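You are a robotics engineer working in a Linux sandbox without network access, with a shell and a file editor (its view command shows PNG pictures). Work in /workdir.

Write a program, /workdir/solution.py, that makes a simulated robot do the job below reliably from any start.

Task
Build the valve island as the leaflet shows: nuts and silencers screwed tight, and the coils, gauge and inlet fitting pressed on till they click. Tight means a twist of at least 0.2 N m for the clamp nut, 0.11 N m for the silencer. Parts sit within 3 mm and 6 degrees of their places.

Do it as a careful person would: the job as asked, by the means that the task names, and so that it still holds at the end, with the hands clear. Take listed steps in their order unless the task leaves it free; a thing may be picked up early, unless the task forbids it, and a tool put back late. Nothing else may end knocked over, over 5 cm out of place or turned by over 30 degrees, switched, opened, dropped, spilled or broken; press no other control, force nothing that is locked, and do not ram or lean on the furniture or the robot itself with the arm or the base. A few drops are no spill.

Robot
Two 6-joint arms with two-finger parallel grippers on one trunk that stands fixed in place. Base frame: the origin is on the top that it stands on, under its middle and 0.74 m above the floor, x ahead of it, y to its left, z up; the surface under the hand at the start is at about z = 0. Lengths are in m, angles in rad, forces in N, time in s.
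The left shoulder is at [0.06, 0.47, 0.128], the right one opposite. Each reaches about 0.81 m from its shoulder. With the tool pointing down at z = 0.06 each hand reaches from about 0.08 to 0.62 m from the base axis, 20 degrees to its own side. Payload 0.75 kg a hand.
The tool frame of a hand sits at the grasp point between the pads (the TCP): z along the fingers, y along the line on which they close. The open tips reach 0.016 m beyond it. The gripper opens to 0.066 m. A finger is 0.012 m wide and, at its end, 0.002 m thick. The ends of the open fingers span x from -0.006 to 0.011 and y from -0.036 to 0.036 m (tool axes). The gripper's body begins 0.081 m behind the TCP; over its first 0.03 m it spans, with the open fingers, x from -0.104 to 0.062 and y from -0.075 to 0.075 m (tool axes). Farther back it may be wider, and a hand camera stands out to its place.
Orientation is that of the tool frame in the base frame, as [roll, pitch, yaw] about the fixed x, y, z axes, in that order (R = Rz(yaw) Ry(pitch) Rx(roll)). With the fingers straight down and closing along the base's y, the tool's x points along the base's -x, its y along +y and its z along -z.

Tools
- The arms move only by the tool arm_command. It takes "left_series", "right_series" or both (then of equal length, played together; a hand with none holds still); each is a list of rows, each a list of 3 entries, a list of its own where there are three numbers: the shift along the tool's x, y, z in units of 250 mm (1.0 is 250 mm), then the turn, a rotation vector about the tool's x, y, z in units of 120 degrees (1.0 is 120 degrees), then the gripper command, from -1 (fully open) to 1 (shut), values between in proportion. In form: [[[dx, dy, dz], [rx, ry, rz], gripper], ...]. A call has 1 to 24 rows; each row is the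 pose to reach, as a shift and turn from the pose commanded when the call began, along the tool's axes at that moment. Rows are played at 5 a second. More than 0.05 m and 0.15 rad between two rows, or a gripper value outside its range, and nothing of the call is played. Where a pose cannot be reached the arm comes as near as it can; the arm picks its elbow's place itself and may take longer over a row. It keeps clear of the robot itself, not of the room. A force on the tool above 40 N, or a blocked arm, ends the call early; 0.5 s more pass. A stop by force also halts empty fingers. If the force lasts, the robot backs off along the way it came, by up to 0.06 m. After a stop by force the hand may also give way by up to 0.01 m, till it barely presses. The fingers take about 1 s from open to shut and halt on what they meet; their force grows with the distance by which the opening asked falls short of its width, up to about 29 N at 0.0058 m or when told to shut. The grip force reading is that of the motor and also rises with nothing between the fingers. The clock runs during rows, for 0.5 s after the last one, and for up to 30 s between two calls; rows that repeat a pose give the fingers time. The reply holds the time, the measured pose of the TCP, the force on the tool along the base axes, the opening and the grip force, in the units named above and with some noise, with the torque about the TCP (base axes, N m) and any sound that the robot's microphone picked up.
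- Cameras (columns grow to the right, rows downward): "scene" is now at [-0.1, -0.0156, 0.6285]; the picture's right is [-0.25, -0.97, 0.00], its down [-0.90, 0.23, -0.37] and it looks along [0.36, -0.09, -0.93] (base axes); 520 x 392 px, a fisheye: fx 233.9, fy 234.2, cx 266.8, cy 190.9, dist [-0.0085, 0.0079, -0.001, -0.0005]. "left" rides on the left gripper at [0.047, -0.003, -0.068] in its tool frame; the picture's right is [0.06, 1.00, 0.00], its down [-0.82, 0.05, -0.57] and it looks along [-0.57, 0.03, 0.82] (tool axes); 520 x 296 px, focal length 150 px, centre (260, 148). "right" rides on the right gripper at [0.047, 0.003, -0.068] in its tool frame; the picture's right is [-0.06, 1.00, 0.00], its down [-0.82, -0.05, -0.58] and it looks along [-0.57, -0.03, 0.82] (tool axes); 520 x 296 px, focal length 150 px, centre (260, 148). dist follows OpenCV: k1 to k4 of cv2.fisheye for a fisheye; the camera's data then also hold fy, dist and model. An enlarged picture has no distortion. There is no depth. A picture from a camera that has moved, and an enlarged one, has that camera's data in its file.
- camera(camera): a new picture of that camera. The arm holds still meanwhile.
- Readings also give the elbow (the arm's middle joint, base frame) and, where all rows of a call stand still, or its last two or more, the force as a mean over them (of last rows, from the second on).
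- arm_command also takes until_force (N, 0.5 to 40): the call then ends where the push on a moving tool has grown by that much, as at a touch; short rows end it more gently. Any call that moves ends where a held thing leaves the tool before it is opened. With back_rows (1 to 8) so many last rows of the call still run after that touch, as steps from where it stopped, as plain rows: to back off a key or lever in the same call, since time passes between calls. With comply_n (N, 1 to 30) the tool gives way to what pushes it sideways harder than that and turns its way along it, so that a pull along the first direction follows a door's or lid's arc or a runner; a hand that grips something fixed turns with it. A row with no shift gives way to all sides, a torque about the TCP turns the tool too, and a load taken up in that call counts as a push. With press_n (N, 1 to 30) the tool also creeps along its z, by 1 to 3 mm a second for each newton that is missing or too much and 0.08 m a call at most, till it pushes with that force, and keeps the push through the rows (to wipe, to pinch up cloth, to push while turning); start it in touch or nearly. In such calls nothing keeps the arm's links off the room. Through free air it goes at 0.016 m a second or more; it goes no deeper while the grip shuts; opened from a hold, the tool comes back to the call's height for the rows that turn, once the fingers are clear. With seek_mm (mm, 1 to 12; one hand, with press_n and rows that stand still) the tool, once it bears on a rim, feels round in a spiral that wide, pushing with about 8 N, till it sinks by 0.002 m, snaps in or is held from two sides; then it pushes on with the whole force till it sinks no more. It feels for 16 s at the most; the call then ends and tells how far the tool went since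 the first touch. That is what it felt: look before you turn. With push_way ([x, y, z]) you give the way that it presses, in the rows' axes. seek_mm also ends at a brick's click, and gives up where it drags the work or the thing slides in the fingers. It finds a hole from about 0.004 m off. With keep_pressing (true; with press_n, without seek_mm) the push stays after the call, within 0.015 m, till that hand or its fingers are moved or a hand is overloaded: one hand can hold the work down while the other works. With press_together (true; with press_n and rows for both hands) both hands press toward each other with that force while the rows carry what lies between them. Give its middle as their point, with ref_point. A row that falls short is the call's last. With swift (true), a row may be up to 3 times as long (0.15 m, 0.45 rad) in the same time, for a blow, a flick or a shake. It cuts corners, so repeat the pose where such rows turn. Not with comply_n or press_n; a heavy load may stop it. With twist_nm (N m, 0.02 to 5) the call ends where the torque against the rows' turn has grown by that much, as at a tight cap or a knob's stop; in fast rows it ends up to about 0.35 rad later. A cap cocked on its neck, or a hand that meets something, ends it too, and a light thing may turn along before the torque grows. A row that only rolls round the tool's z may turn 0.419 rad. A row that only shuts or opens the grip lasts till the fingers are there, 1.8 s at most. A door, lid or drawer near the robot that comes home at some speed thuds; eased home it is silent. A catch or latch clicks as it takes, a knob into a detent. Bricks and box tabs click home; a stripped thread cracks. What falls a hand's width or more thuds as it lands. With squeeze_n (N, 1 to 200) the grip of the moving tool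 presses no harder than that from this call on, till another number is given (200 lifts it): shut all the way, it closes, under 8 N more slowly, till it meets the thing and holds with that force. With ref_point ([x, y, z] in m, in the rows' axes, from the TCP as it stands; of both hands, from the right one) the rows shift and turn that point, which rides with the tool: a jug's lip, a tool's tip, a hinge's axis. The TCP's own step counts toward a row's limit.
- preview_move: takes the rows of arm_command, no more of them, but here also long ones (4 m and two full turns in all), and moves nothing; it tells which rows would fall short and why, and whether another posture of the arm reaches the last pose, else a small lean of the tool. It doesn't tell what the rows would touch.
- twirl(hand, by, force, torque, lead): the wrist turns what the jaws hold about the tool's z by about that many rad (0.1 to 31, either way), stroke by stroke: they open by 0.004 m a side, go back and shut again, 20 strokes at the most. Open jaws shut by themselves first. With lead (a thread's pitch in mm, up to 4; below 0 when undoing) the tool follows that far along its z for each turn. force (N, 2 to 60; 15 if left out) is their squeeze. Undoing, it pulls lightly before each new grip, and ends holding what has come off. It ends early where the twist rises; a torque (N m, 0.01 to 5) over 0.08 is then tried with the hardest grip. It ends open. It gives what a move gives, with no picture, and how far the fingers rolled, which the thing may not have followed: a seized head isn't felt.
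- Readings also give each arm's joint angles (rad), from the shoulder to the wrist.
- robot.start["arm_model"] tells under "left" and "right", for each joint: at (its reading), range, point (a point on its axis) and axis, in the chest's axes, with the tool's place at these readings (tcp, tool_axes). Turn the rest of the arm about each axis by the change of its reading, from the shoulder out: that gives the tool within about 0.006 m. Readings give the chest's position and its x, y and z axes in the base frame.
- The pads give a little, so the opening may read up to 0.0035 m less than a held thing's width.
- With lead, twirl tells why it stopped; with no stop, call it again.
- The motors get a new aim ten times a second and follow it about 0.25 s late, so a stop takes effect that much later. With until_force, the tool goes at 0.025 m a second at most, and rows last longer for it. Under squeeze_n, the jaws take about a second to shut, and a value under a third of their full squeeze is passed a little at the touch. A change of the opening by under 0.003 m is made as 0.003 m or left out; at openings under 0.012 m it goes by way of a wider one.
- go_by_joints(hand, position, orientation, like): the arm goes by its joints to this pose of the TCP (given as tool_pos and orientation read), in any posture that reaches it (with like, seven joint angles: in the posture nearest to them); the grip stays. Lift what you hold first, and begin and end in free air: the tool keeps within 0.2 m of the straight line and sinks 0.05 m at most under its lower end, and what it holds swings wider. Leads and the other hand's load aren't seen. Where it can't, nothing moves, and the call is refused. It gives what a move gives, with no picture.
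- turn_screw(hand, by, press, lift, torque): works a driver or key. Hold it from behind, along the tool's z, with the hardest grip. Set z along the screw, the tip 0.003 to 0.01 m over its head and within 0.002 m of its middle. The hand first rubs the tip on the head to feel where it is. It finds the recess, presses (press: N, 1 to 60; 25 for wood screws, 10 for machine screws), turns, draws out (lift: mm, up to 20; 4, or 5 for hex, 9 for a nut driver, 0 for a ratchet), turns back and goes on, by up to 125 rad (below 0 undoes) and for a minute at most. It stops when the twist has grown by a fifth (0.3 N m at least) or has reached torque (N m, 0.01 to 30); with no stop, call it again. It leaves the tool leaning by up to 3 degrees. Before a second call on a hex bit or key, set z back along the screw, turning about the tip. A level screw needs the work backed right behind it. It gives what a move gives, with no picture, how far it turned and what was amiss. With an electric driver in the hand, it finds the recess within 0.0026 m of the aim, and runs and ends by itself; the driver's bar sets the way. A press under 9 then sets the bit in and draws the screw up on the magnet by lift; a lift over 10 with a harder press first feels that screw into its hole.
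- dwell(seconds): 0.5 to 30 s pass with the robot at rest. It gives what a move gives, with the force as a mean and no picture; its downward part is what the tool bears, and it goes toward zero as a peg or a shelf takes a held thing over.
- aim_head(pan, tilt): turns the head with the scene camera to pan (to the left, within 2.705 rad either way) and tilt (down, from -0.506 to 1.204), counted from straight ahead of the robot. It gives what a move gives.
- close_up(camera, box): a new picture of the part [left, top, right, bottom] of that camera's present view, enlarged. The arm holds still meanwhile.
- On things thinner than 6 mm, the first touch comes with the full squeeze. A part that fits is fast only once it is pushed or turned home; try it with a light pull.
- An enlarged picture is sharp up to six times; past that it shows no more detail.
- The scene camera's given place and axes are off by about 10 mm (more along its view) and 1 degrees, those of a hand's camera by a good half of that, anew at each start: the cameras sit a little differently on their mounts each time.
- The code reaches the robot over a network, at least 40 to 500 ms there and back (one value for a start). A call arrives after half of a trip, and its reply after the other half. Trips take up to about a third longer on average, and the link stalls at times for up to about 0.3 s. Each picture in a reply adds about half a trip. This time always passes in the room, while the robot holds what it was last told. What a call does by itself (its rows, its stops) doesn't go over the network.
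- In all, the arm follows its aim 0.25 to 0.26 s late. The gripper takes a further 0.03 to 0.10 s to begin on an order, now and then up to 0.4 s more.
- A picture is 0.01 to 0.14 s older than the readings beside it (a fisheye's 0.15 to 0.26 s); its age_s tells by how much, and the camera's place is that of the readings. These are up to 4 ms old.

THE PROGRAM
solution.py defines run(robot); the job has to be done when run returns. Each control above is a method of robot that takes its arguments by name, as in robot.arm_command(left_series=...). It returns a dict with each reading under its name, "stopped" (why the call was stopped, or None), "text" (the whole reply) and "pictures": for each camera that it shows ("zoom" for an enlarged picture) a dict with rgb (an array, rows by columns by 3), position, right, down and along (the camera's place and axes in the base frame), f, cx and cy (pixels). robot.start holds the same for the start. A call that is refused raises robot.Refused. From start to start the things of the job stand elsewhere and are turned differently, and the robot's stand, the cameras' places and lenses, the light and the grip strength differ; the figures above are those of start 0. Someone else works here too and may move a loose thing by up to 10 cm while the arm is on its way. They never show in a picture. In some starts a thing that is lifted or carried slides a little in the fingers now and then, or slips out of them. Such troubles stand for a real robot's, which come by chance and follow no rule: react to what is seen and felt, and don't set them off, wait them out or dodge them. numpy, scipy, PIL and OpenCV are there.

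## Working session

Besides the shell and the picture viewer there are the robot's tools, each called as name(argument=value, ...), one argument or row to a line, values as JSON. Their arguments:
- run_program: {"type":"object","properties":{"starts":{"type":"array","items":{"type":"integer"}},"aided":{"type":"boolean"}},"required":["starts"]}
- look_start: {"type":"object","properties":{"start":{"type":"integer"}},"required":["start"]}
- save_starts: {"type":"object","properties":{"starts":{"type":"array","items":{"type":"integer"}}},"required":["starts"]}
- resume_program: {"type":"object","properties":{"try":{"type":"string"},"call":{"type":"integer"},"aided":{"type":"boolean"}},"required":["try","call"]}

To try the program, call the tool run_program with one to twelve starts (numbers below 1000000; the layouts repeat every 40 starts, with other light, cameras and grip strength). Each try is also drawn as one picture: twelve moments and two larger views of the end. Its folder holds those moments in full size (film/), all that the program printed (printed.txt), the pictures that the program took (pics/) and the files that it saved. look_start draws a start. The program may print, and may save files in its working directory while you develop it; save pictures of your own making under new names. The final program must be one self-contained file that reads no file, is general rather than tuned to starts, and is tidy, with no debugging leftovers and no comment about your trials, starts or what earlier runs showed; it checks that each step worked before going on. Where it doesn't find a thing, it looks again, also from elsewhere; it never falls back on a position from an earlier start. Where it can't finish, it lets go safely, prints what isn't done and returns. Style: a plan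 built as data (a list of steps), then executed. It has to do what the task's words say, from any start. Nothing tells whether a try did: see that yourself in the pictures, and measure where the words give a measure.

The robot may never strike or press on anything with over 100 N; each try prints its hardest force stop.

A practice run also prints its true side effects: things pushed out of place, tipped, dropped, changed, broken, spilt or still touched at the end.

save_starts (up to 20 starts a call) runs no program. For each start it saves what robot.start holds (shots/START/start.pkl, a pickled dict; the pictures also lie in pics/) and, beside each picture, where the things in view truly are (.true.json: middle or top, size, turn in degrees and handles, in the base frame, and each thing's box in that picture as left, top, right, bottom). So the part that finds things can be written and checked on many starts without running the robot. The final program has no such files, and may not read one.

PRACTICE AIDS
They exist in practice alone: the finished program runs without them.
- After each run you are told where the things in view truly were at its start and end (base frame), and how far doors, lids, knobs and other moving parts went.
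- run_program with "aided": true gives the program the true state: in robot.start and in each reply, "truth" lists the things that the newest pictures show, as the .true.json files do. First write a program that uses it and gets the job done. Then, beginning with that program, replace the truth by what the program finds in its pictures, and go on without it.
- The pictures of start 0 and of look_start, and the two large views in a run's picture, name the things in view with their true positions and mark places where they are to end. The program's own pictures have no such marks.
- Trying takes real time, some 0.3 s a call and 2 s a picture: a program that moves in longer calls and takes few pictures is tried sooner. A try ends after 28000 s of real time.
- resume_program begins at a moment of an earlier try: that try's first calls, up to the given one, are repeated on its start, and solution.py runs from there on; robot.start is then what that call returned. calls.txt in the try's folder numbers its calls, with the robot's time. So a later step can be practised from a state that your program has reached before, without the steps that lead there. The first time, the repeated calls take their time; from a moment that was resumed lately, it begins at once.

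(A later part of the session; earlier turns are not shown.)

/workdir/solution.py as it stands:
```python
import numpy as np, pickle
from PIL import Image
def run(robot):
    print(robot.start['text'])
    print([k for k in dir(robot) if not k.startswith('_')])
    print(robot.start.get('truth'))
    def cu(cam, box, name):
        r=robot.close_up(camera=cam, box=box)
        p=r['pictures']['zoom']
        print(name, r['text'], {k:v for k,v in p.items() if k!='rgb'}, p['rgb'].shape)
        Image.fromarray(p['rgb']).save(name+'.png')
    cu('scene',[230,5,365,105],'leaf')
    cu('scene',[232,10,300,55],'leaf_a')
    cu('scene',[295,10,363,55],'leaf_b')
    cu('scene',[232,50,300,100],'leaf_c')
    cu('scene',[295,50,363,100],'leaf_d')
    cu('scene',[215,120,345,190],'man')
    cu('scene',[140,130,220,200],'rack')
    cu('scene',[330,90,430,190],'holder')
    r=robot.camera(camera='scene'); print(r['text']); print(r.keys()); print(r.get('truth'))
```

View /workdir/w/a.png

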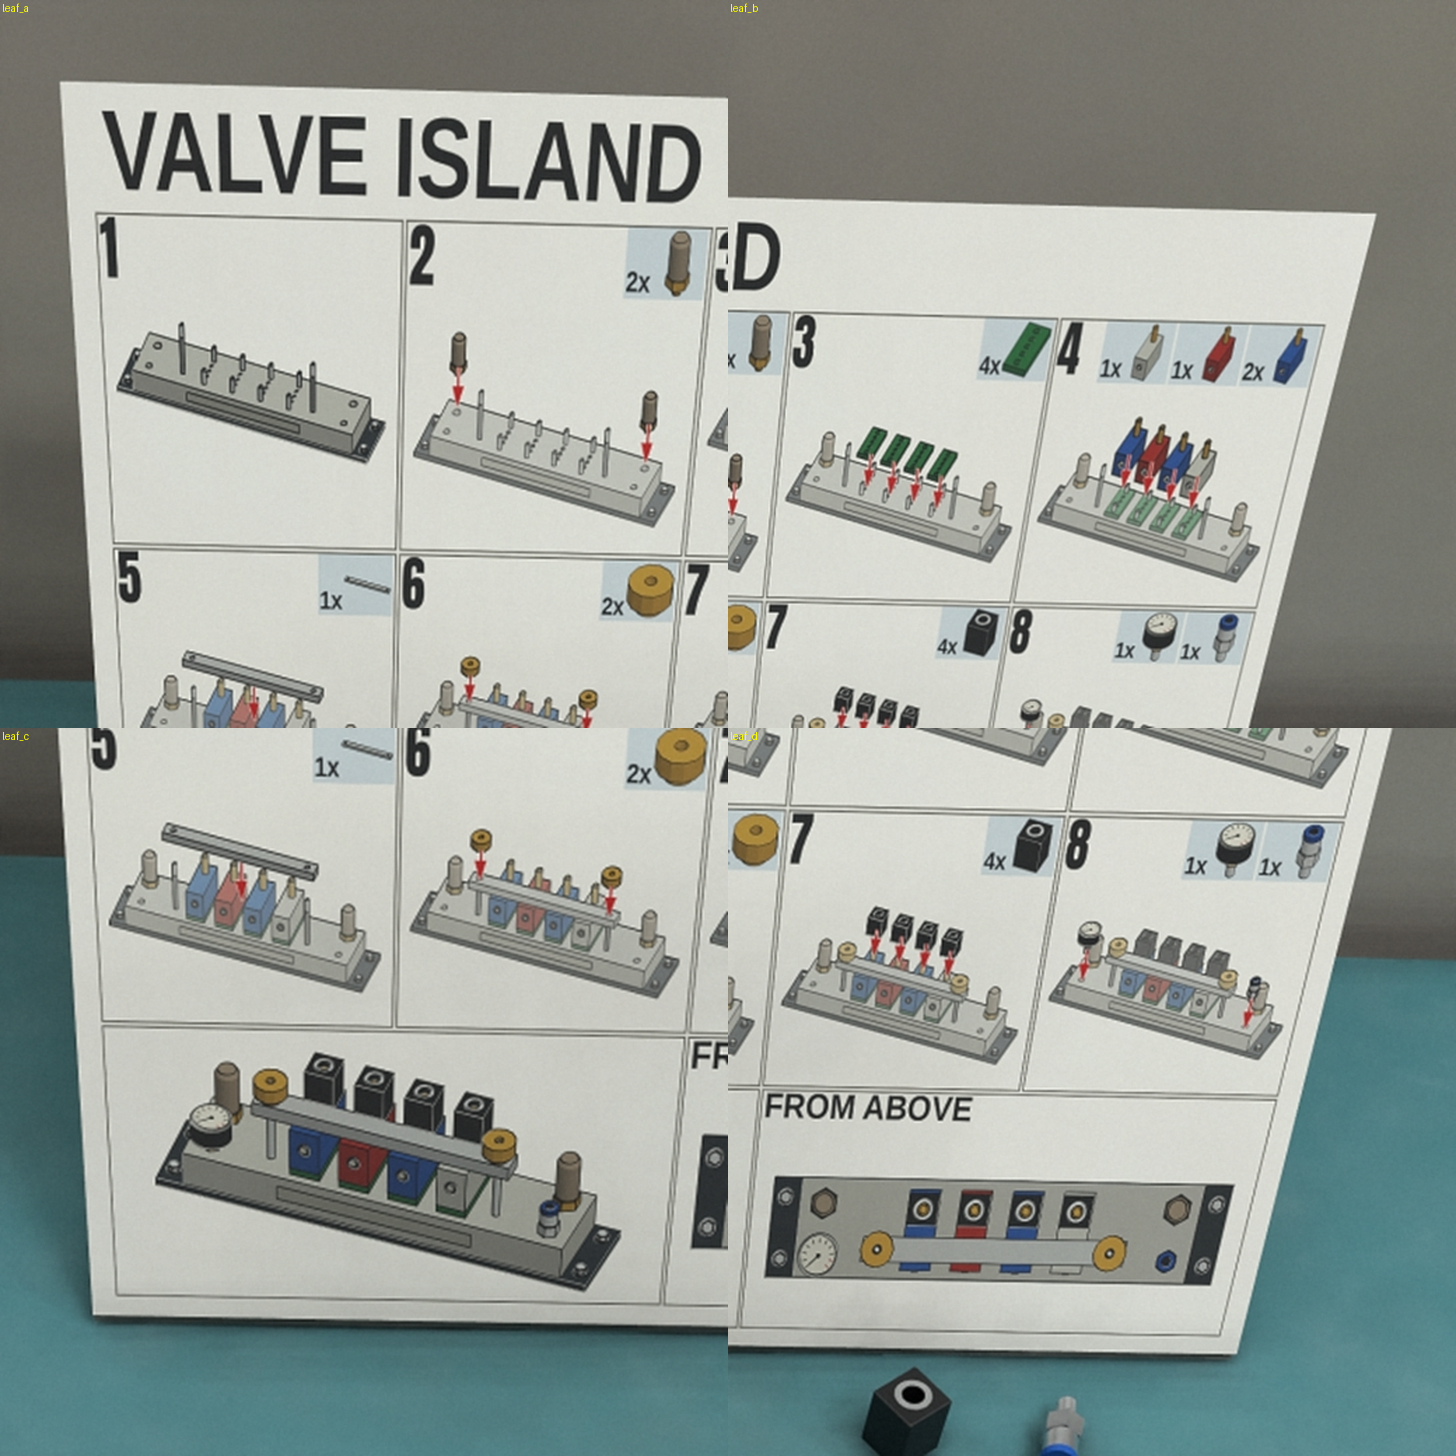

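View /workdir/w/b.png

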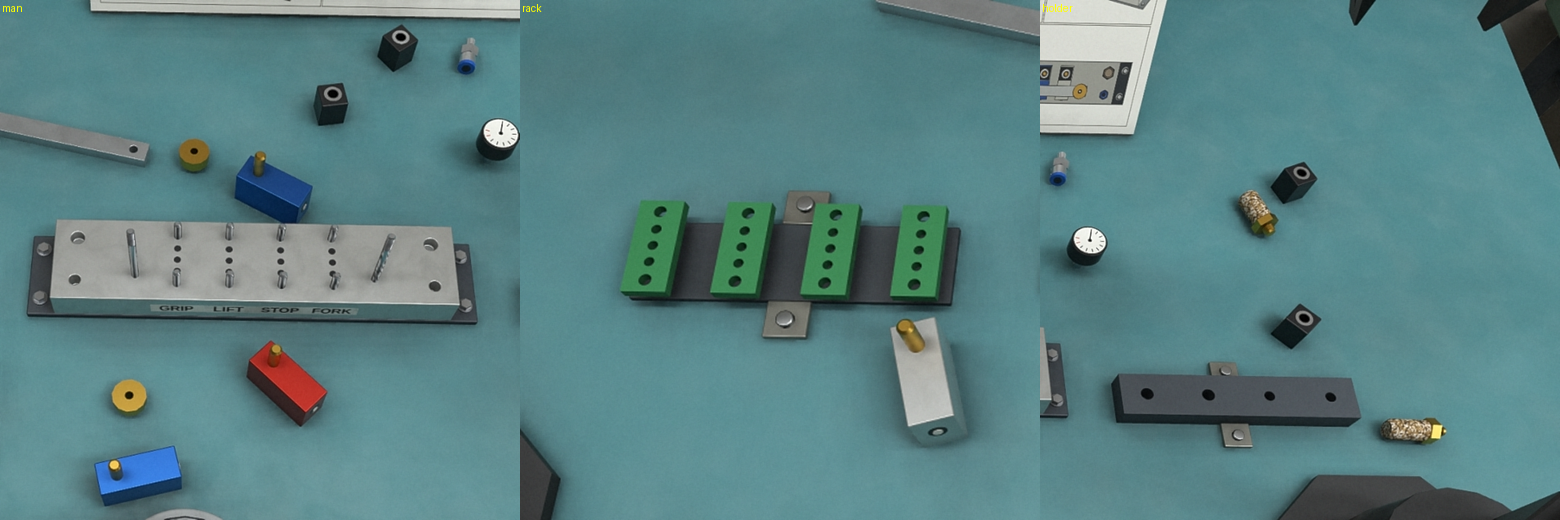

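```bash
cd /workdir; cat > w/lay.py <<'EOF'
import json,glob,pickle,numpy as np
from collections import defaultdict
A=defaultdict(list)
for s in range(40):
    d=json.load(open(f'/workdir/shots/{s}/pics/000_scene.true.json'))
    st=pickle.load(open(f'/workdir/shots/{s}/start.pkl','rb'))
    sp=[t for t in d['things'] if t['name']=='seal plate']
    print(s,len(d['things']),sp[0]['centre'],sp[0]['yaw'],sp[-1]['centre'],st['left_tool_pos'],st['right_tool_pos'],st['head pan, tilt'],st['chest position'],st['pictures']['left']['f'],st['pictures']['right']['f'],st['pictures']['scene']['f'])
    for t in d['things']: A[t['name']].append(t['centre']+[t['tilt']])
for k,v in A.items():
    v=np.array(v); print(k,v.min(0),v.max(0), sorted(set(v[:,3])))
EOF
python3 w/lay.py
```

```text
0 16 [0.28, 0.237, 0.017] -90.0 [0.28, 0.093, 0.017] [0.3467, 0.0643, 0.25] [0.3062, -0.1751, 0.2756] [-0.255, 1.194] [-0.0, -0.0001, 0.1281] 150.1 150.1 233.9
1 16 [0.23, 0.337, 0.017] -90.0 [0.23, 0.193, 0.017] [0.3006, 0.4703, 0.3247] [0.2816, -0.3099, 0.3452] [0.002, 1.201] [-0.0001, 0.0001, 0.1282] 150.1 150.1 233.9
2 16 [0.28, 0.337, 0.017] -90.0 [0.28, 0.193, 0.017] [0.3007, 0.4696, 0.3252] [0.2864, -0.3051, 0.3594] [-0.281, 1.201] [0.0001, -0.0, 0.1279] 150.1 150.1 233.9
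3 16 [0.28, 0.237, 0.017] -90.0 [0.28, 0.093, 0.017] [0.2872, 0.0279, 0.25] [0.2673, -0.2324, 0.3348] [-0.168, 0.965] [0.0001, -0.0001, 0.1281] 150.1 150.1 233.9
4 16 [0.28, 0.387, 0.017] -90.0 [0.28, 0.243, 0.017] [0.3359, 0.1069, 0.2503] [0.3124, -0.165, 0.2792] [-0.148, 0.794] [-0.0001, -0.0, 0.128] 150.1 150.1 233.9
5 16 [0.28, 0.537, 0.017] -90.0 [0.28, 0.393, 0.017] [0.3176, 0.1544, 0.251] [0.2709, -0.0993, 0.2866] [0.244, 1.201] [0.0001, -0.0001, 0.128] 150.1 150.1 233.9
6 16 [0.28, 0.387, 0.017] -90.0 [0.28, 0.243, 0.017] [0.3029, 0.1816, 0.2513] [0.3406, -0.0915, 0.25] [-0.061, 0.653] [-0.0001, -0.0001, 0.1279] 150.1 150.1 233.9
7 16 [0.28, 0.437, 0.017] -90.0 [0.28, 0.293, 0.017] [0.3096, 0.169, 0.2508] [0.2743, -0.0904, 0.2735] [-0.262, 1.201] [0.0001, -0.0, 0.1281] 150.1 150.1 233.9
8 16 [0.28, 0.337, 0.017] -90.0 [0.28, 0.193, 0.017] [0.3052, 0.178, 0.2512] [0.3379, -0.1008, 0.2499] [-0.159, 0.867] [0.0001, -0.0001, 0.1279] 150.1 150.1 233.9
9 16 [0.23, 0.287, 0.017] -90.0 [0.23, 0.143, 0.017] [0.3434, 0.0806, 0.2495] [0.3149, -0.1599, 0.2768] [-0.283, 1.201] [-0.0, -0.0, 0.1279] 150.1 150.1 233.9
10 16 [0.28, 0.287, 0.017] -90.0 [0.28, 0.143, 0.017] [0.3477, 0.0595, 0.2492] [0.3484, -0.2305, 0.2511] [-0.347, 0.862] [0.0001, -0.0, 0.1281] 150.1 150.1 233.9
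11 16 [0.28, 0.237, 0.017] -90.0 [0.28, 0.093, 0.017] [0.3007, 0.4706, 0.319] [0.3003, -0.291, 0.3237] [-0.454, 0.848] [0.0001, 0.0, 0.1281] 150.1 150.1 233.9
12 16 [0.28, 0.337, 0.017] -90.0 [0.28, 0.193, 0.017] [0.3405, 0.0917, 0.2497] [0.3097, -0.1674, 0.251] [0.33, 1.201] [0.0, 0.0, 0.1279] 150.1 150.1 233.9
13 16 [0.281, 0.337, 0.017] -89.0 [0.28, 0.193, 0.017] [0.339, 0.0982, 0.2504] [0.2931, -0.1982, 0.3083] [0.122, 1.012] [-0.0001, 0.0, 0.128] 150.1 150.1 233.9
14 16 [0.28, 0.337, 0.017] -90.0 [0.28, 0.193, 0.017] [0.321, 0.1463, 0.2505] [0.3251, -0.1355, 0.2502] [-0.031, 1.14] [-0.0001, -0.0, 0.1281] 150.1 150.1 233.9
15 16 [0.221, -0.437, 0.017] 92.0 [0.22, -0.293, 0.017] [0.3444, 0.0755, 0.2492] [0.3306, -0.2553, 0.2515] [-0.14, 1.201] [-0.0, 0.0, 0.128] 150.1 150.1 233.9
16 16 [0.23, 0.337, 0.017] -90.0 [0.23, 0.193, 0.017] [0.3464, 0.0675, 0.2493] [0.3491, -0.2292, 0.2508] [-0.358, 1.201] [0.0001, -0.0001, 0.1282] 150.1 150.1 233.9
17 16 [0.28, 0.337, 0.017] -90.0 [0.28, 0.193, 0.017] [0.3154, 0.1592, 0.2826] [0.3247, -0.1372, 0.2505] [0.059, 0.74] [0.0, 0.0, 0.1278] 150.1 150.1 233.9
18 16 [0.28, 0.437, 0.017] -90.0 [0.28, 0.293, 0.017] [0.3152, 0.159, 0.2507] [0.3441, -0.0786, 0.2497] [0.098, 1.201] [0.0002, 0.0, 0.1281] 150.1 150.1 233.9
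19 16 [0.23, 0.437, 0.017] -90.0 [0.23, 0.293, 0.017] [0.2854, 0.2092, 0.312] [0.3463, -0.068, 0.2491] [0.312, 1.201] [-0.0001, 0.0001, 0.128] 150.1 150.1 233.9
20 16 [0.28, 0.287, 0.017] -90.0 [0.28, 0.143, 0.017] [0.3479, 0.0593, 0.2494] [0.3139, -0.2767, 0.3057] [0.077, 1.086] [0.0001, -0.0002, 0.128] 150.1 150.1 233.9
21 16 [0.28, 0.337, 0.017] -90.0 [0.28, 0.193, 0.017] [0.279, 0.0716, 0.2713] [0.3219, -0.1444, 0.2804] [-0.311, 1.0] [0.0002, -0.0001, 0.1279] 150.1 150.1 233.9
22 16 [0.28, 0.387, 0.017] -90.0 [0.28, 0.243, 0.017] [0.3487, 0.2302, 0.2514] [0.3302, -0.1245, 0.2507] [-0.136, 0.929] [0.0001, 0.0003, 0.128] 150.1 150.1 233.9
23 16 [0.28, 0.437, 0.017] -90.0 [0.28, 0.293, 0.017] [0.2693, 0.2298, 0.3275] [0.3488, -0.0556, 0.2494] [0.34, 1.1] [-0.0, -0.0, 0.1279] 150.1 150.1 233.9
24 16 [0.28, 0.337, 0.017] -90.0 [0.28, 0.193, 0.017] [0.3355, 0.1079, 0.25] [0.329, -0.1275, 0.2505] [-0.309, 0.859] [-0.0002, 0.0001, 0.128] 150.1 150.1 233.9
25 16 [0.28, 0.287, 0.017] -90.0 [0.28, 0.143, 0.017] [0.2877, 0.0133, 0.2495] [0.3805, -0.3713, 0.2852] [-0.127, 0.709] [0.0, -0.0, 0.1281] 150.1 150.1 233.9
26 16 [0.28, 0.287, 0.017] -90.0 [0.28, 0.143, 0.017] [0.2878, 0.0202, 0.2496] [0.2803, -0.2148, 0.2959] [-0.079, 1.201] [-0.0001, -0.0, 0.1279] 150.1 150.1 233.9
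27 16 [0.28, 0.287, 0.017] -90.0 [0.28, 0.143, 0.017] [0.2835, 0.054, 0.2779] [0.3235, -0.2656, 0.2952] [-0.394, 1.201] [0.0001, -0.0001, 0.128] 150.1 150.1 233.9
28 16 [0.28, 0.387, 0.017] -90.0 [0.28, 0.243, 0.017] [0.3261, 0.1338, 0.2501] [0.3424, -0.0859, 0.2497] [0.099, 1.037] [0.0001, 0.0, 0.128] 150.1 150.1 233.9
29 16 [0.23, 0.337, 0.017] -90.0 [0.23, 0.193, 0.017] [0.34, 0.0928, 0.2499] [0.3222, -0.1448, 0.2741] [-0.321, 1.201] [0.0001, 0.0001, 0.1281] 150.1 150.1 233.9
30 16 [0.28, 0.287, 0.017] -90.0 [0.28, 0.143, 0.017] [0.3441, 0.0745, 0.2496] [0.3329, -0.2523, 0.2833] [-0.255, 0.859] [0.0, 0.0001, 0.128] 150.1 150.1 233.9
31 16 [0.23, 0.437, 0.017] -90.0 [0.23, 0.293, 0.017] [0.3226, 0.143, 0.2504] [0.3319, -0.1193, 0.2504] [-0.185, 0.822] [0.0001, -0.0, 0.1279] 150.1 150.1 233.9
32 16 [0.28, 0.237, 0.017] -90.0 [0.28, 0.093, 0.017] [0.2879, 0.0162, 0.2493] [0.3048, -0.2867, 0.2964] [-0.25, 1.054] [-0.0001, -0.0002, 0.1279] 150.1 150.1 233.9
33 16 [0.23, 0.387, 0.017] -90.0 [0.23, 0.243, 0.017] [0.3333, 0.1136, 0.2504] [0.3181, -0.1532, 0.2505] [-0.166, 1.201] [0.0001, 0.0001, 0.1281] 150.1 150.1 233.9
34 16 [0.23, 0.487, 0.017] -90.0 [0.23, 0.343, 0.017] [0.3379, 0.4038, 0.2734] [0.3007, -0.4697, 0.3253] [0.483, 0.894] [-0.0001, 0.0001, 0.1278] 150.1 150.1 233.9
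35 16 [0.23, 0.287, 0.017] -90.0 [0.23, 0.143, 0.017] [0.2826, 0.0566, 0.2794] [0.3966, -0.4706, 0.2735] [0.068, 0.857] [-0.0, 0.0, 0.1282] 150.1 150.1 233.9
36 16 [0.28, 0.287, 0.017] -90.0 [0.28, 0.143, 0.017] [0.2859, 0.0314, 0.2494] [0.2926, -0.2995, 0.3287] [-0.374, 0.726] [0.0001, -0.0001, 0.128] 150.1 150.1 233.9
37 16 [0.23, 0.237, 0.017] -90.0 [0.23, 0.093, 0.017] [0.3003, 0.4703, 0.3152] [0.3024, -0.2893, 0.32] [-0.01, 1.201] [-0.0001, 0.0002, 0.1279] 150.1 150.1 233.9
38 16 [0.23, 0.387, 0.017] -90.0 [0.23, 0.243, 0.017] [0.3363, 0.1056, 0.2711] [0.3224, -0.1435, 0.2511] [0.389, 0.89] [0.0001, -0.0001, 0.1278] 150.1 150.1 233.9
39 16 [0.28, 0.387, 0.017] -90.0 [0.28, 0.243, 0.017] [0.3054, 0.1781, 0.2511] [0.3961, -0.4707, 0.2446] [-0.065, 0.709] [0.0001, -0.0003, 0.1281] 150.1 150.1 233.9
clamp bar [ 0.131 -0.265  0.005  0.   ] [0.5   0.199 0.005 0.   ] [np.float64(0.0)]
seal plate [ 0.22  -0.437  0.017  0.   ] [0.281 0.537 0.017 0.   ] [np.float64(0.0)]
blue valve [ 0.071 -0.152  0.028  0.   ] [0.593 0.573 0.028 0.   ] [np.float64(0.0)]
red valve [ 0.13  -0.438  0.028  0.   ] [0.577 0.437 0.028 0.   ] [np.float64(0.0)]
silver valve [ 0.043 -0.276  0.028  0.   ] [0.632 0.488 0.028 0.   ] [np.float64(0.0)]
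solenoid coil [ 0.055 -0.682  0.013  0.   ] [0.562 0.401 0.013 0.   ] [np.float64(0.0)]
clamp nut [ 0.031 -0.495  0.008  0.   ] [0.561 0.363 0.008 3.   ] [np.float64(0.0), np.float64(3.0)]
silencer [ 1.43e-01 -5.47e-01  9.00e-03  9.10e+01] [5.15e-01 1.12e-01 1.60e-02 1.10e+02] [np.float64(91.0), np.float64(110.0)]
```

```bash
cd /workdir; cat > w/top.py <<'EOF'
import pickle,numpy as np,cv2
from PIL import Image
def proj(p,P):
    R=np.array([p['right'],p['down'],p['along']]); q=(P-p['position'])@R.T
    if p.get('model')=='fisheye':
        r=np.hypot(q[...,0],q[...,1]); th=np.arctan2(r,q[...,2]); k=p['dist']
        td=th*(1+k[0]*th**2+k[1]*th**4+k[2]*th**6+k[3]*th**8)
        return np.stack([p['cx']+p['f']*td*q[...,0]/r,p['cy']+p['fy']*td*q[...,1]/r],-1)
    return np.stack([p['cx']+p['f']*q[...,0]/q[...,2],p['cy']+p['f']*q[...,1]/q[...,2]],-1)
if __name__=='__main__':
  res=0.003
  xs=np.arange(0.75,-0.06,-res); ys=np.arange(0.78,-0.78,-res)
  X,Y=np.meshgrid(xs,ys,indexing='ij'); P=np.stack([X,Y,0*X+0.01],-1)
  ims=[]
  for s in range(40):
    p=pickle.load(open(f'/workdir/shots/{s}/start.pkl','rb'))['pictures']['scene']
    uv=proj(p,P).astype(np.float32)
    im=cv2.remap(p['rgb'],uv[...,0],uv[...,1],cv2.INTER_CUBIC)
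    cv2.putText(im,str(s),(5,20),0,0.7,(255,255,0),2); ims.append(im)
  ims+= [ims[0]*0]*5
  for k in range(3):
    Image.fromarray(np.vstack([np.hstack(ims[k*15+r*3:k*15+r*3+3]) for r in range(5)])).save(f'w/t{k}.png')
EOF
python3 w/top.py
```

```text
(no output)
```

View /workdir/w/t0.png

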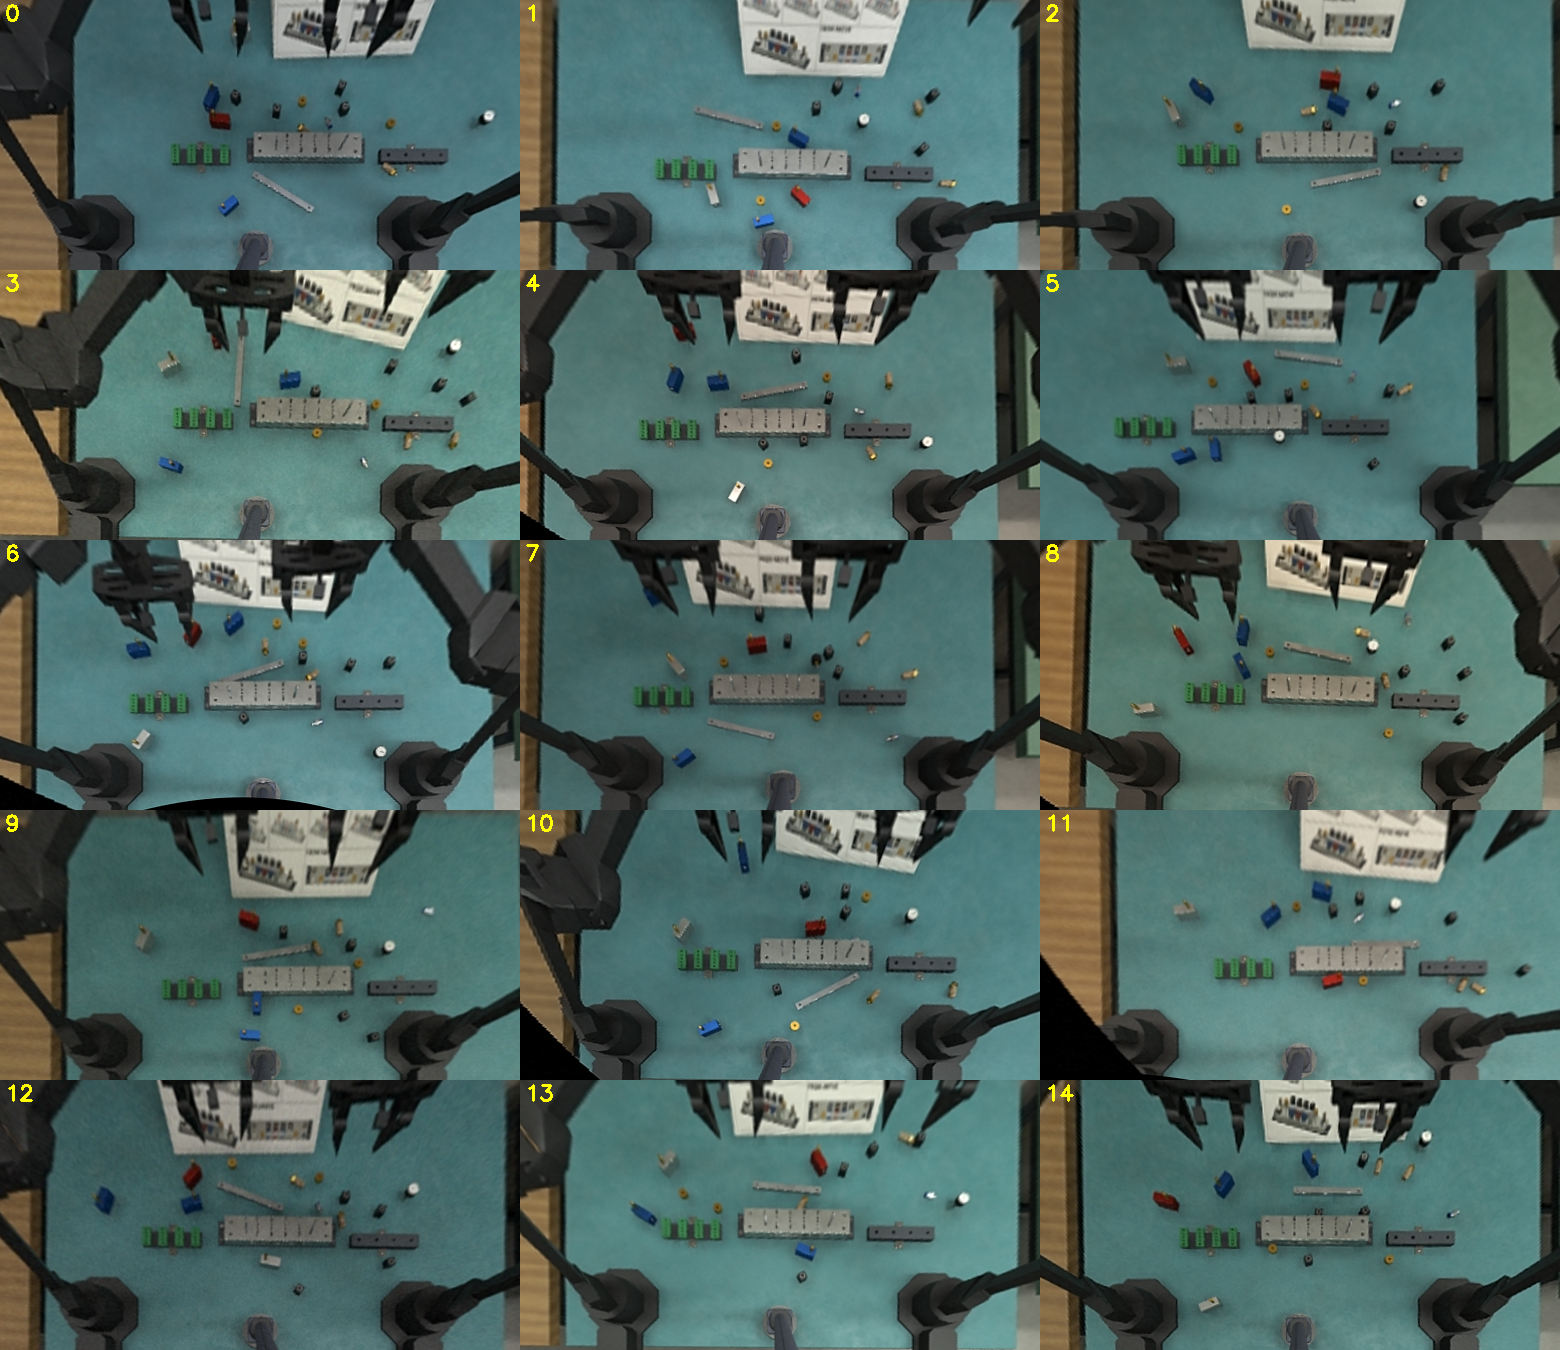

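View /workdir/w/t1.png

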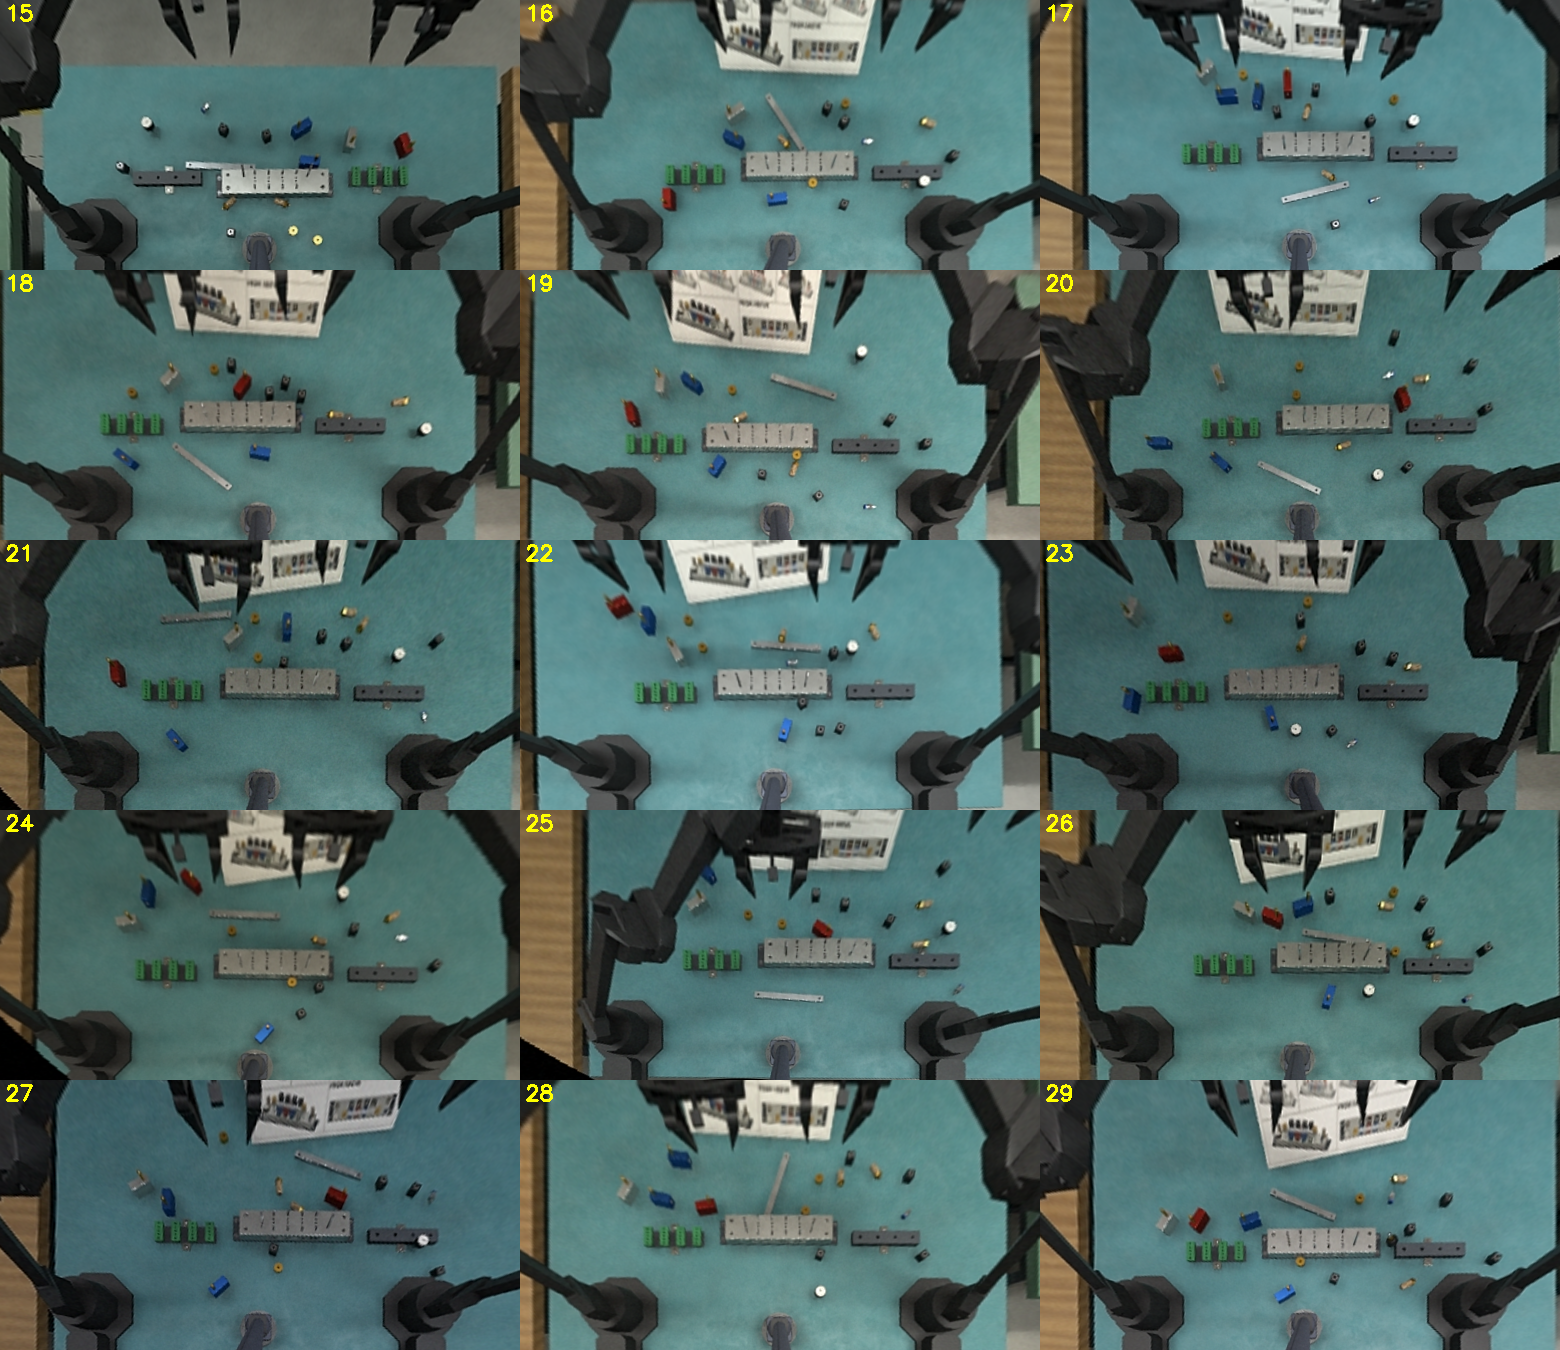

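View /workdir/w/t2.png

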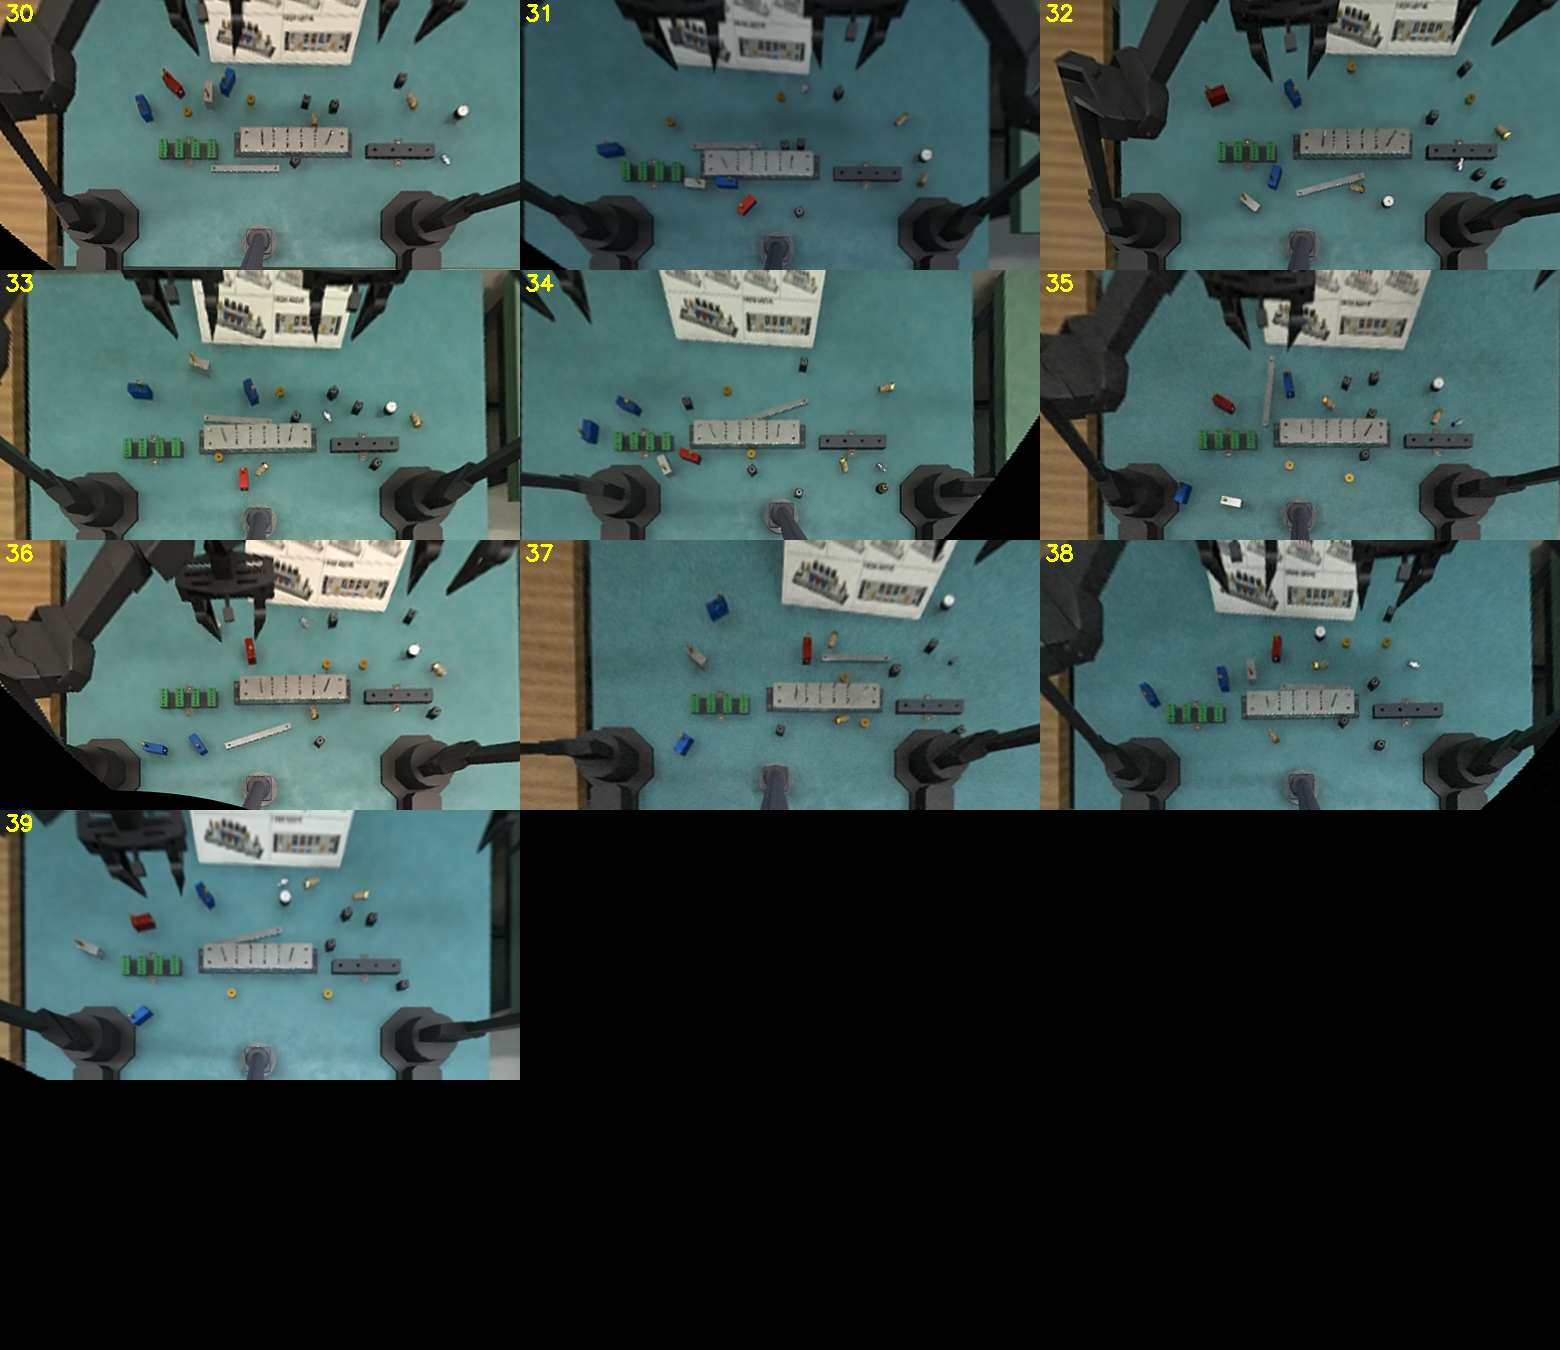

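```bash
cd /workdir; cat > w/base.py <<'EOF'
import numpy as np, pickle, cv2, time
from scipy.spatial.transform import Rotation as Rot
def rv(v): return Rot.from_rotvec(v).as_matrix()
def Rz(a): return rv([0,0,a])
def down(yaw,tilt=0.0): return Rz(yaw)@rv([0,-tilt,0])@np.diag([-1.,1,-1])
class X:
    def __init__(s,robot):
        s.robot=robot; s.r=dict(robot.start); s.g={'left':-1,'right':-1}; s.log=[]; s.n=0
    def pose(s,h): return np.array(s.r[h+'_tool_pos']),Rot.from_euler('xyz',s.r[h+'_orientation']).as_matrix()
    def call(s,name,**k):
        r=getattr(s.robot,name)(**k); s.n+=1
        s.r.update({a:b for a,b in r.items() if a!='pictures'}); s.last=r
        return r
    def move(s,h,p,R=None,g=None,step=0.04,ang=0.13,hold=0,**kw):
        if g is not None: s.g[h]=g
        p0,R0=s.pose(h)
        if R is None: R=R0
        d=np.array(p)-p0; w=Rot.from_matrix(R0.T@R).as_rotvec()
        n=max(1,int(np.ceil(max(np.linalg.norm(d)/step,np.linalg.norm(w)/ang))))
        Rc=R0
        while n>0:
            pass_n=min(n,24-hold); tot=getattr(s,'_tot',None) or n; s._tot=tot
            rows=[[list(Rc.T@d*(i+1)/tot/0.25),list(w*(i+1)/tot/(2*np.pi/3)),s.g[h]] for i in range(pass_n)]
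            n-=pass_n
            if n==0: rows+=[rows[-1]]*hold
            r=s.call('arm_command',**{h+'_series':rows},**kw)
            Rc=Rc@rv(w*pass_n/tot)
            if r['stopped']: print('stopped',r['stopped']); break
        s._tot=None
        return r
    def shot(s,cam,tag,box=None):
        r=s.robot.camera(camera=cam) if box is None else s.robot.close_up(camera=cam,box=[float(b) for b in box])
        s.n+=1
        p=r['pictures'][cam if box is None else 'zoom']
        s.log.append(dict(tag=tag,cam=cam,pic=p,n=s.n,read={k:v for k,v in s.r.items() if k not in('text','truth')}))
        return p
    def save(s): pickle.dump(s.log,open('log.pkl','wb'))
def proj(p,P):
    R=np.array([p['right'],p['down'],p['along']]); q=(np.array(P)-p['position'])@R.T
    return np.stack([p['cx']+p['f']*q[...,0]/q[...,2],p['cy']+p['f']*q[...,1]/q[...,2]],-1)
EOF
cat w/base.py > solution.py; cat >> solution.py <<'EOF'
def run(robot):
    x=X(robot)
    h='right'
    poses=[((0.25,-0.02,0.15),0,0),((0.25,-0.02,0.10),0,0),((0.25,-0.12,0.10),0,0),((0.25,0.08,0.10),0,0),((0.25,-0.02,0.12),0.8,0),((0.23,0.0,0.12),1.57,0),((0.21,-0.02,0.12),2.4,0),((0.21,-0.02,0.12),3.1,0),
      ((0.21,-0.02,0.12),1.57,0),((0.25,-0.02,0.12),0,0),((0.25,-0.05,0.12),-0.8,0),((0.23,-0.05,0.12),-1.5,0),((0.23,-0.02,0.15),0,-0.6),((0.2,-0.02,0.13),0,0.4),((0.25,-0.02,0.25),0,0),((0.25,-0.02,0.15),0,0)]
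    for h in('right','left'):
      for i,(p,yaw,tilt) in enumerate(poses):
        if h=='left': p=(p[0],-0.04-p[1],p[2]); yaw=-yaw
        R=down(yaw,tilt)
        t=time.time(); r=x.move(h,p,R,hold=1)
        if i==0: print(r['text'],r.keys())
        q,Q=x.pose(h); print(h,i,np.round((q-p)*1000,1),np.round(np.degrees(Rot.from_matrix(Q@R.T).as_rotvec()),1),x.r[h+'_ft_force'],x.r['clock'],round(time.time()-t,2))
        pic=x.shot(h,f'{h}{i}')
        u=proj(pic,[0.23,-0.02,0.03])
        x.shot(h,f'{h}{i}z',[max(0,u[0]-120),max(0,u[1]-70),min(520,u[0]+120),min(296,u[1]+70)])
      x.move(h,(0.3,-0.4 if h=='right' else 0.4,0.3),down(0))
    x.save()
EOF
```

```text
(no output)
```

run_program(
  starts=[1],
)

```text
start 1: the program ran to its end; ended at 92 s after 98 calls; force stops 2, the hardest at 60 N; side effects: none; picture: runs/004_start1/film.png
truly, at the start (base frame, m): clamp bar middle [0.39, 0.14, 0.005], turned 77.0 degrees; seal plate middle [0.23, 0.337, 0.017], turned -90.0 degrees; blue valve middle [0.325, -0.067, 0.028], turned -30.0 degrees; seal plate middle [0.23, 0.289, 0.017], turned -90.0 degrees; red valve middle [0.154, -0.073, 0.028], turned -45.0 degrees; seal plate middle [0.23, 0.241, 0.017], turned -90.0 degrees; blue valve middle [0.08, 0.034, 0.028], turned 14.0 degrees; seal plate middle [0.23, 0.193, 0.017], turned -90.0 degrees; silver valve middle [0.153, 0.179, 0.028], turned -74.0 degrees; solenoid coil middle [0.418, -0.118, 0.013], turned 100.0 degrees; solenoid coil middle [0.302, -0.436, 0.013], turned 135.0 degrees; solenoid coil middle [0.482, -0.181, 0.013], turned 37.0 degrees; solenoid coil middle [0.463, -0.467, 0.013], turned 23.0 degrees; clamp nut middle [0.365, -0.001, 0.008], turned 85.0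 degrees; clamp nut middle [0.143, 0.044, 0.008], turned 115.0 degrees; silencer middle [0.204, -0.519, 0.009], turned 178.0 degrees
truly, at the end (base frame, m): clamp bar middle [0.39, 0.14, 0.005], turned 77.0 degrees; seal plate middle [0.23, 0.337, 0.017], turned -90.0 degrees; blue valve middle [0.325, -0.067, 0.028], turned -30.0 degrees; seal plate middle [0.23, 0.289, 0.017], turned -90.0 degrees; red valve middle [0.154, -0.073, 0.028], turned -45.0 degrees; seal plate middle [0.23, 0.241, 0.017], turned -90.0 degrees; blue valve middle [0.08, 0.034, 0.028], turned 14.0 degrees; seal plate middle [0.23, 0.193, 0.017], turned -90.0 degrees; silver valve middle [0.153, 0.179, 0.028], turned -74.0 degrees; solenoid coil middle [0.418, -0.118, 0.013], turned 100.0 degrees; solenoid coil middle [0.302, -0.436, 0.013], turned 135.0 degrees; solenoid coil middle [0.482, -0.181, 0.013], turned 37.0 degrees; solenoid coil middle [0.463, -0.467, 0.013], turned 23.0 degrees; clamp nut middle [0.365, -0.001, 0.008], turned 85.0 degrees; clamp nut middle [0.143, 0.044, 0.008], turned 115.0 degrees; silencer middle [0.204, -0.519, 0.009], turned 178.0 degrees
0.2, -3.6]
left_wrist_torque: [-0.16, -0.02, -0.03]
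left_opening: 0.066
left_gripper_force: 0.1
left_joint angles: [1.203, 0.644, 0.0, 0.885, -0.007, 1.63, 1.196]
left_elbow: [0.1419, 0.258, 0.332]
right_tool_pos: [0.2979, -0.4009, 0.2935]
right_orientation: [3.126, -0.017, -3.138]
right_ft_force: [1.1, 0.5, -2.0]
right_wrist_torque: [-0.06, -0.15, -0.01]
right_opening: 0.0658
right_gripper_force: 0.0
right_joint angles: [0.267, -0.337, 0.0, 1.698, 0.019, 1.794, 0.269]
right_elbow: [0.018, -0.4809, 0.431]
left joints allow a turn about the tool's z of: [4.189, -1.745]
chest position: [-0.0001, 0.0001, 0.1282]
chest axes: [[1.0, 0.0, 0.0], [0.0, 1.0, 0.0], [0.0, 0.0, 1.0]]
head pan, tilt: [0.002, 1.201]
stops so far: 1, the hardest at 40 N dict_keys(['stopped', 'text', 'clock', 'left_tool_pos', 'left_orientation', 'left_ft_force', 'left_wrist_torque', 'left_opening', 'left_gripper_force', 'left_joint angles', 'left_elbow', 'right_tool_pos', 'right_orientation', 'right_ft_force', 'right_wrist_torque', 'right_opening', 'right_gripper_force', 'right_joint angles', 'right_elbow', "left joints allow a turn about the tool's z of", 'chest position', 'chest axes', 'head pan, tilt', 'stops so far', 'pictures'])
left 0 [ 0.5  1.7 -4.7] [ 1.1 -0.1 -0.3] [-3.7, 10.2, -3.6] 49.6 1.4
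left 1 [ 1.2 -1.7  2.1] [-0.4 -0.4  0.2] [0.5, -3.4, 2.1] 51.2 0.56
stopped stopped in row 3 (left hand): the force on the tool passed its limit at 60 N (the readings are from after the stop); the commanded pose is now the measured one
left 2 [ -7.1 -72.9  -7.4] [-2.7 -0.5 -3.2] [-2.7, 7.4, -0.9] 52.9 0.63
left 3 [ 1.6 40.2 -6.5] [ 0.  -0.  -0.4] [-2.2, 3.8, 0.5] 54.6 0.61
left 4 [ -2.7  -0.1 -12.3] [1.2 0.2 0.2] [1.7, -6.8, -1.2] 57.2 1.05
left 5 [ 3.2  1.2 15.1] [-1.6 -0.5  0.3] [-2.8, 9.7, -2.1] 59.7 0.89
left 6 [  0.5  -0.7 -10.8] [ 1.1  0.3 -0.1] [4.0, -12.5, 0.0] 62.4 0.99
left 7 [-0.7 -0.2  0.4] [-0.3 -0.2 -0.2] [3.8, -11.7, 0.6] 64.9 0.84
left 8 [-1.6  0.5  3.4] [-0.1 -0.  -0.5] [0.4, -2.1, -0.7] 68.8 1.36
left 9 [-1.2  0.   7. ] [-0.6  0.  -0.1] [-1.8, 5.3, 0.5] 72.7 1.4
left 10 [  0.3  -1.7 -10. ] [0.9 0.4 0.1] [4.6, -10.5, 0.9] 75.3 1.2
left 11 [3.5 1.1 0.8] [-0.4 -0.1  0. ] [3.3, -10.1, 1.3] 77.8 0.81
left 12 [-2.8  0.4  9. ] [-0.7 -0.6  0.2] [-6.8, 10.7, -3.7] 81.6 1.36
left 13 [  0.1  -0.6 -10. ] [ 1.1  0.3 -0. ] [1.5, -12.0, 0.2] 84.5 1.0
left 14 [-5.6  4.7 -5.9] [-0.1 -2.   0.2] [-1.3, 0.5, -0.6] 86.5 0.62
left 15 [-2.5  1.1  2.5] [-0.3 -0.2 -0.1] [-3.7, 9.3, -1.4] 88.3 0.62
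```

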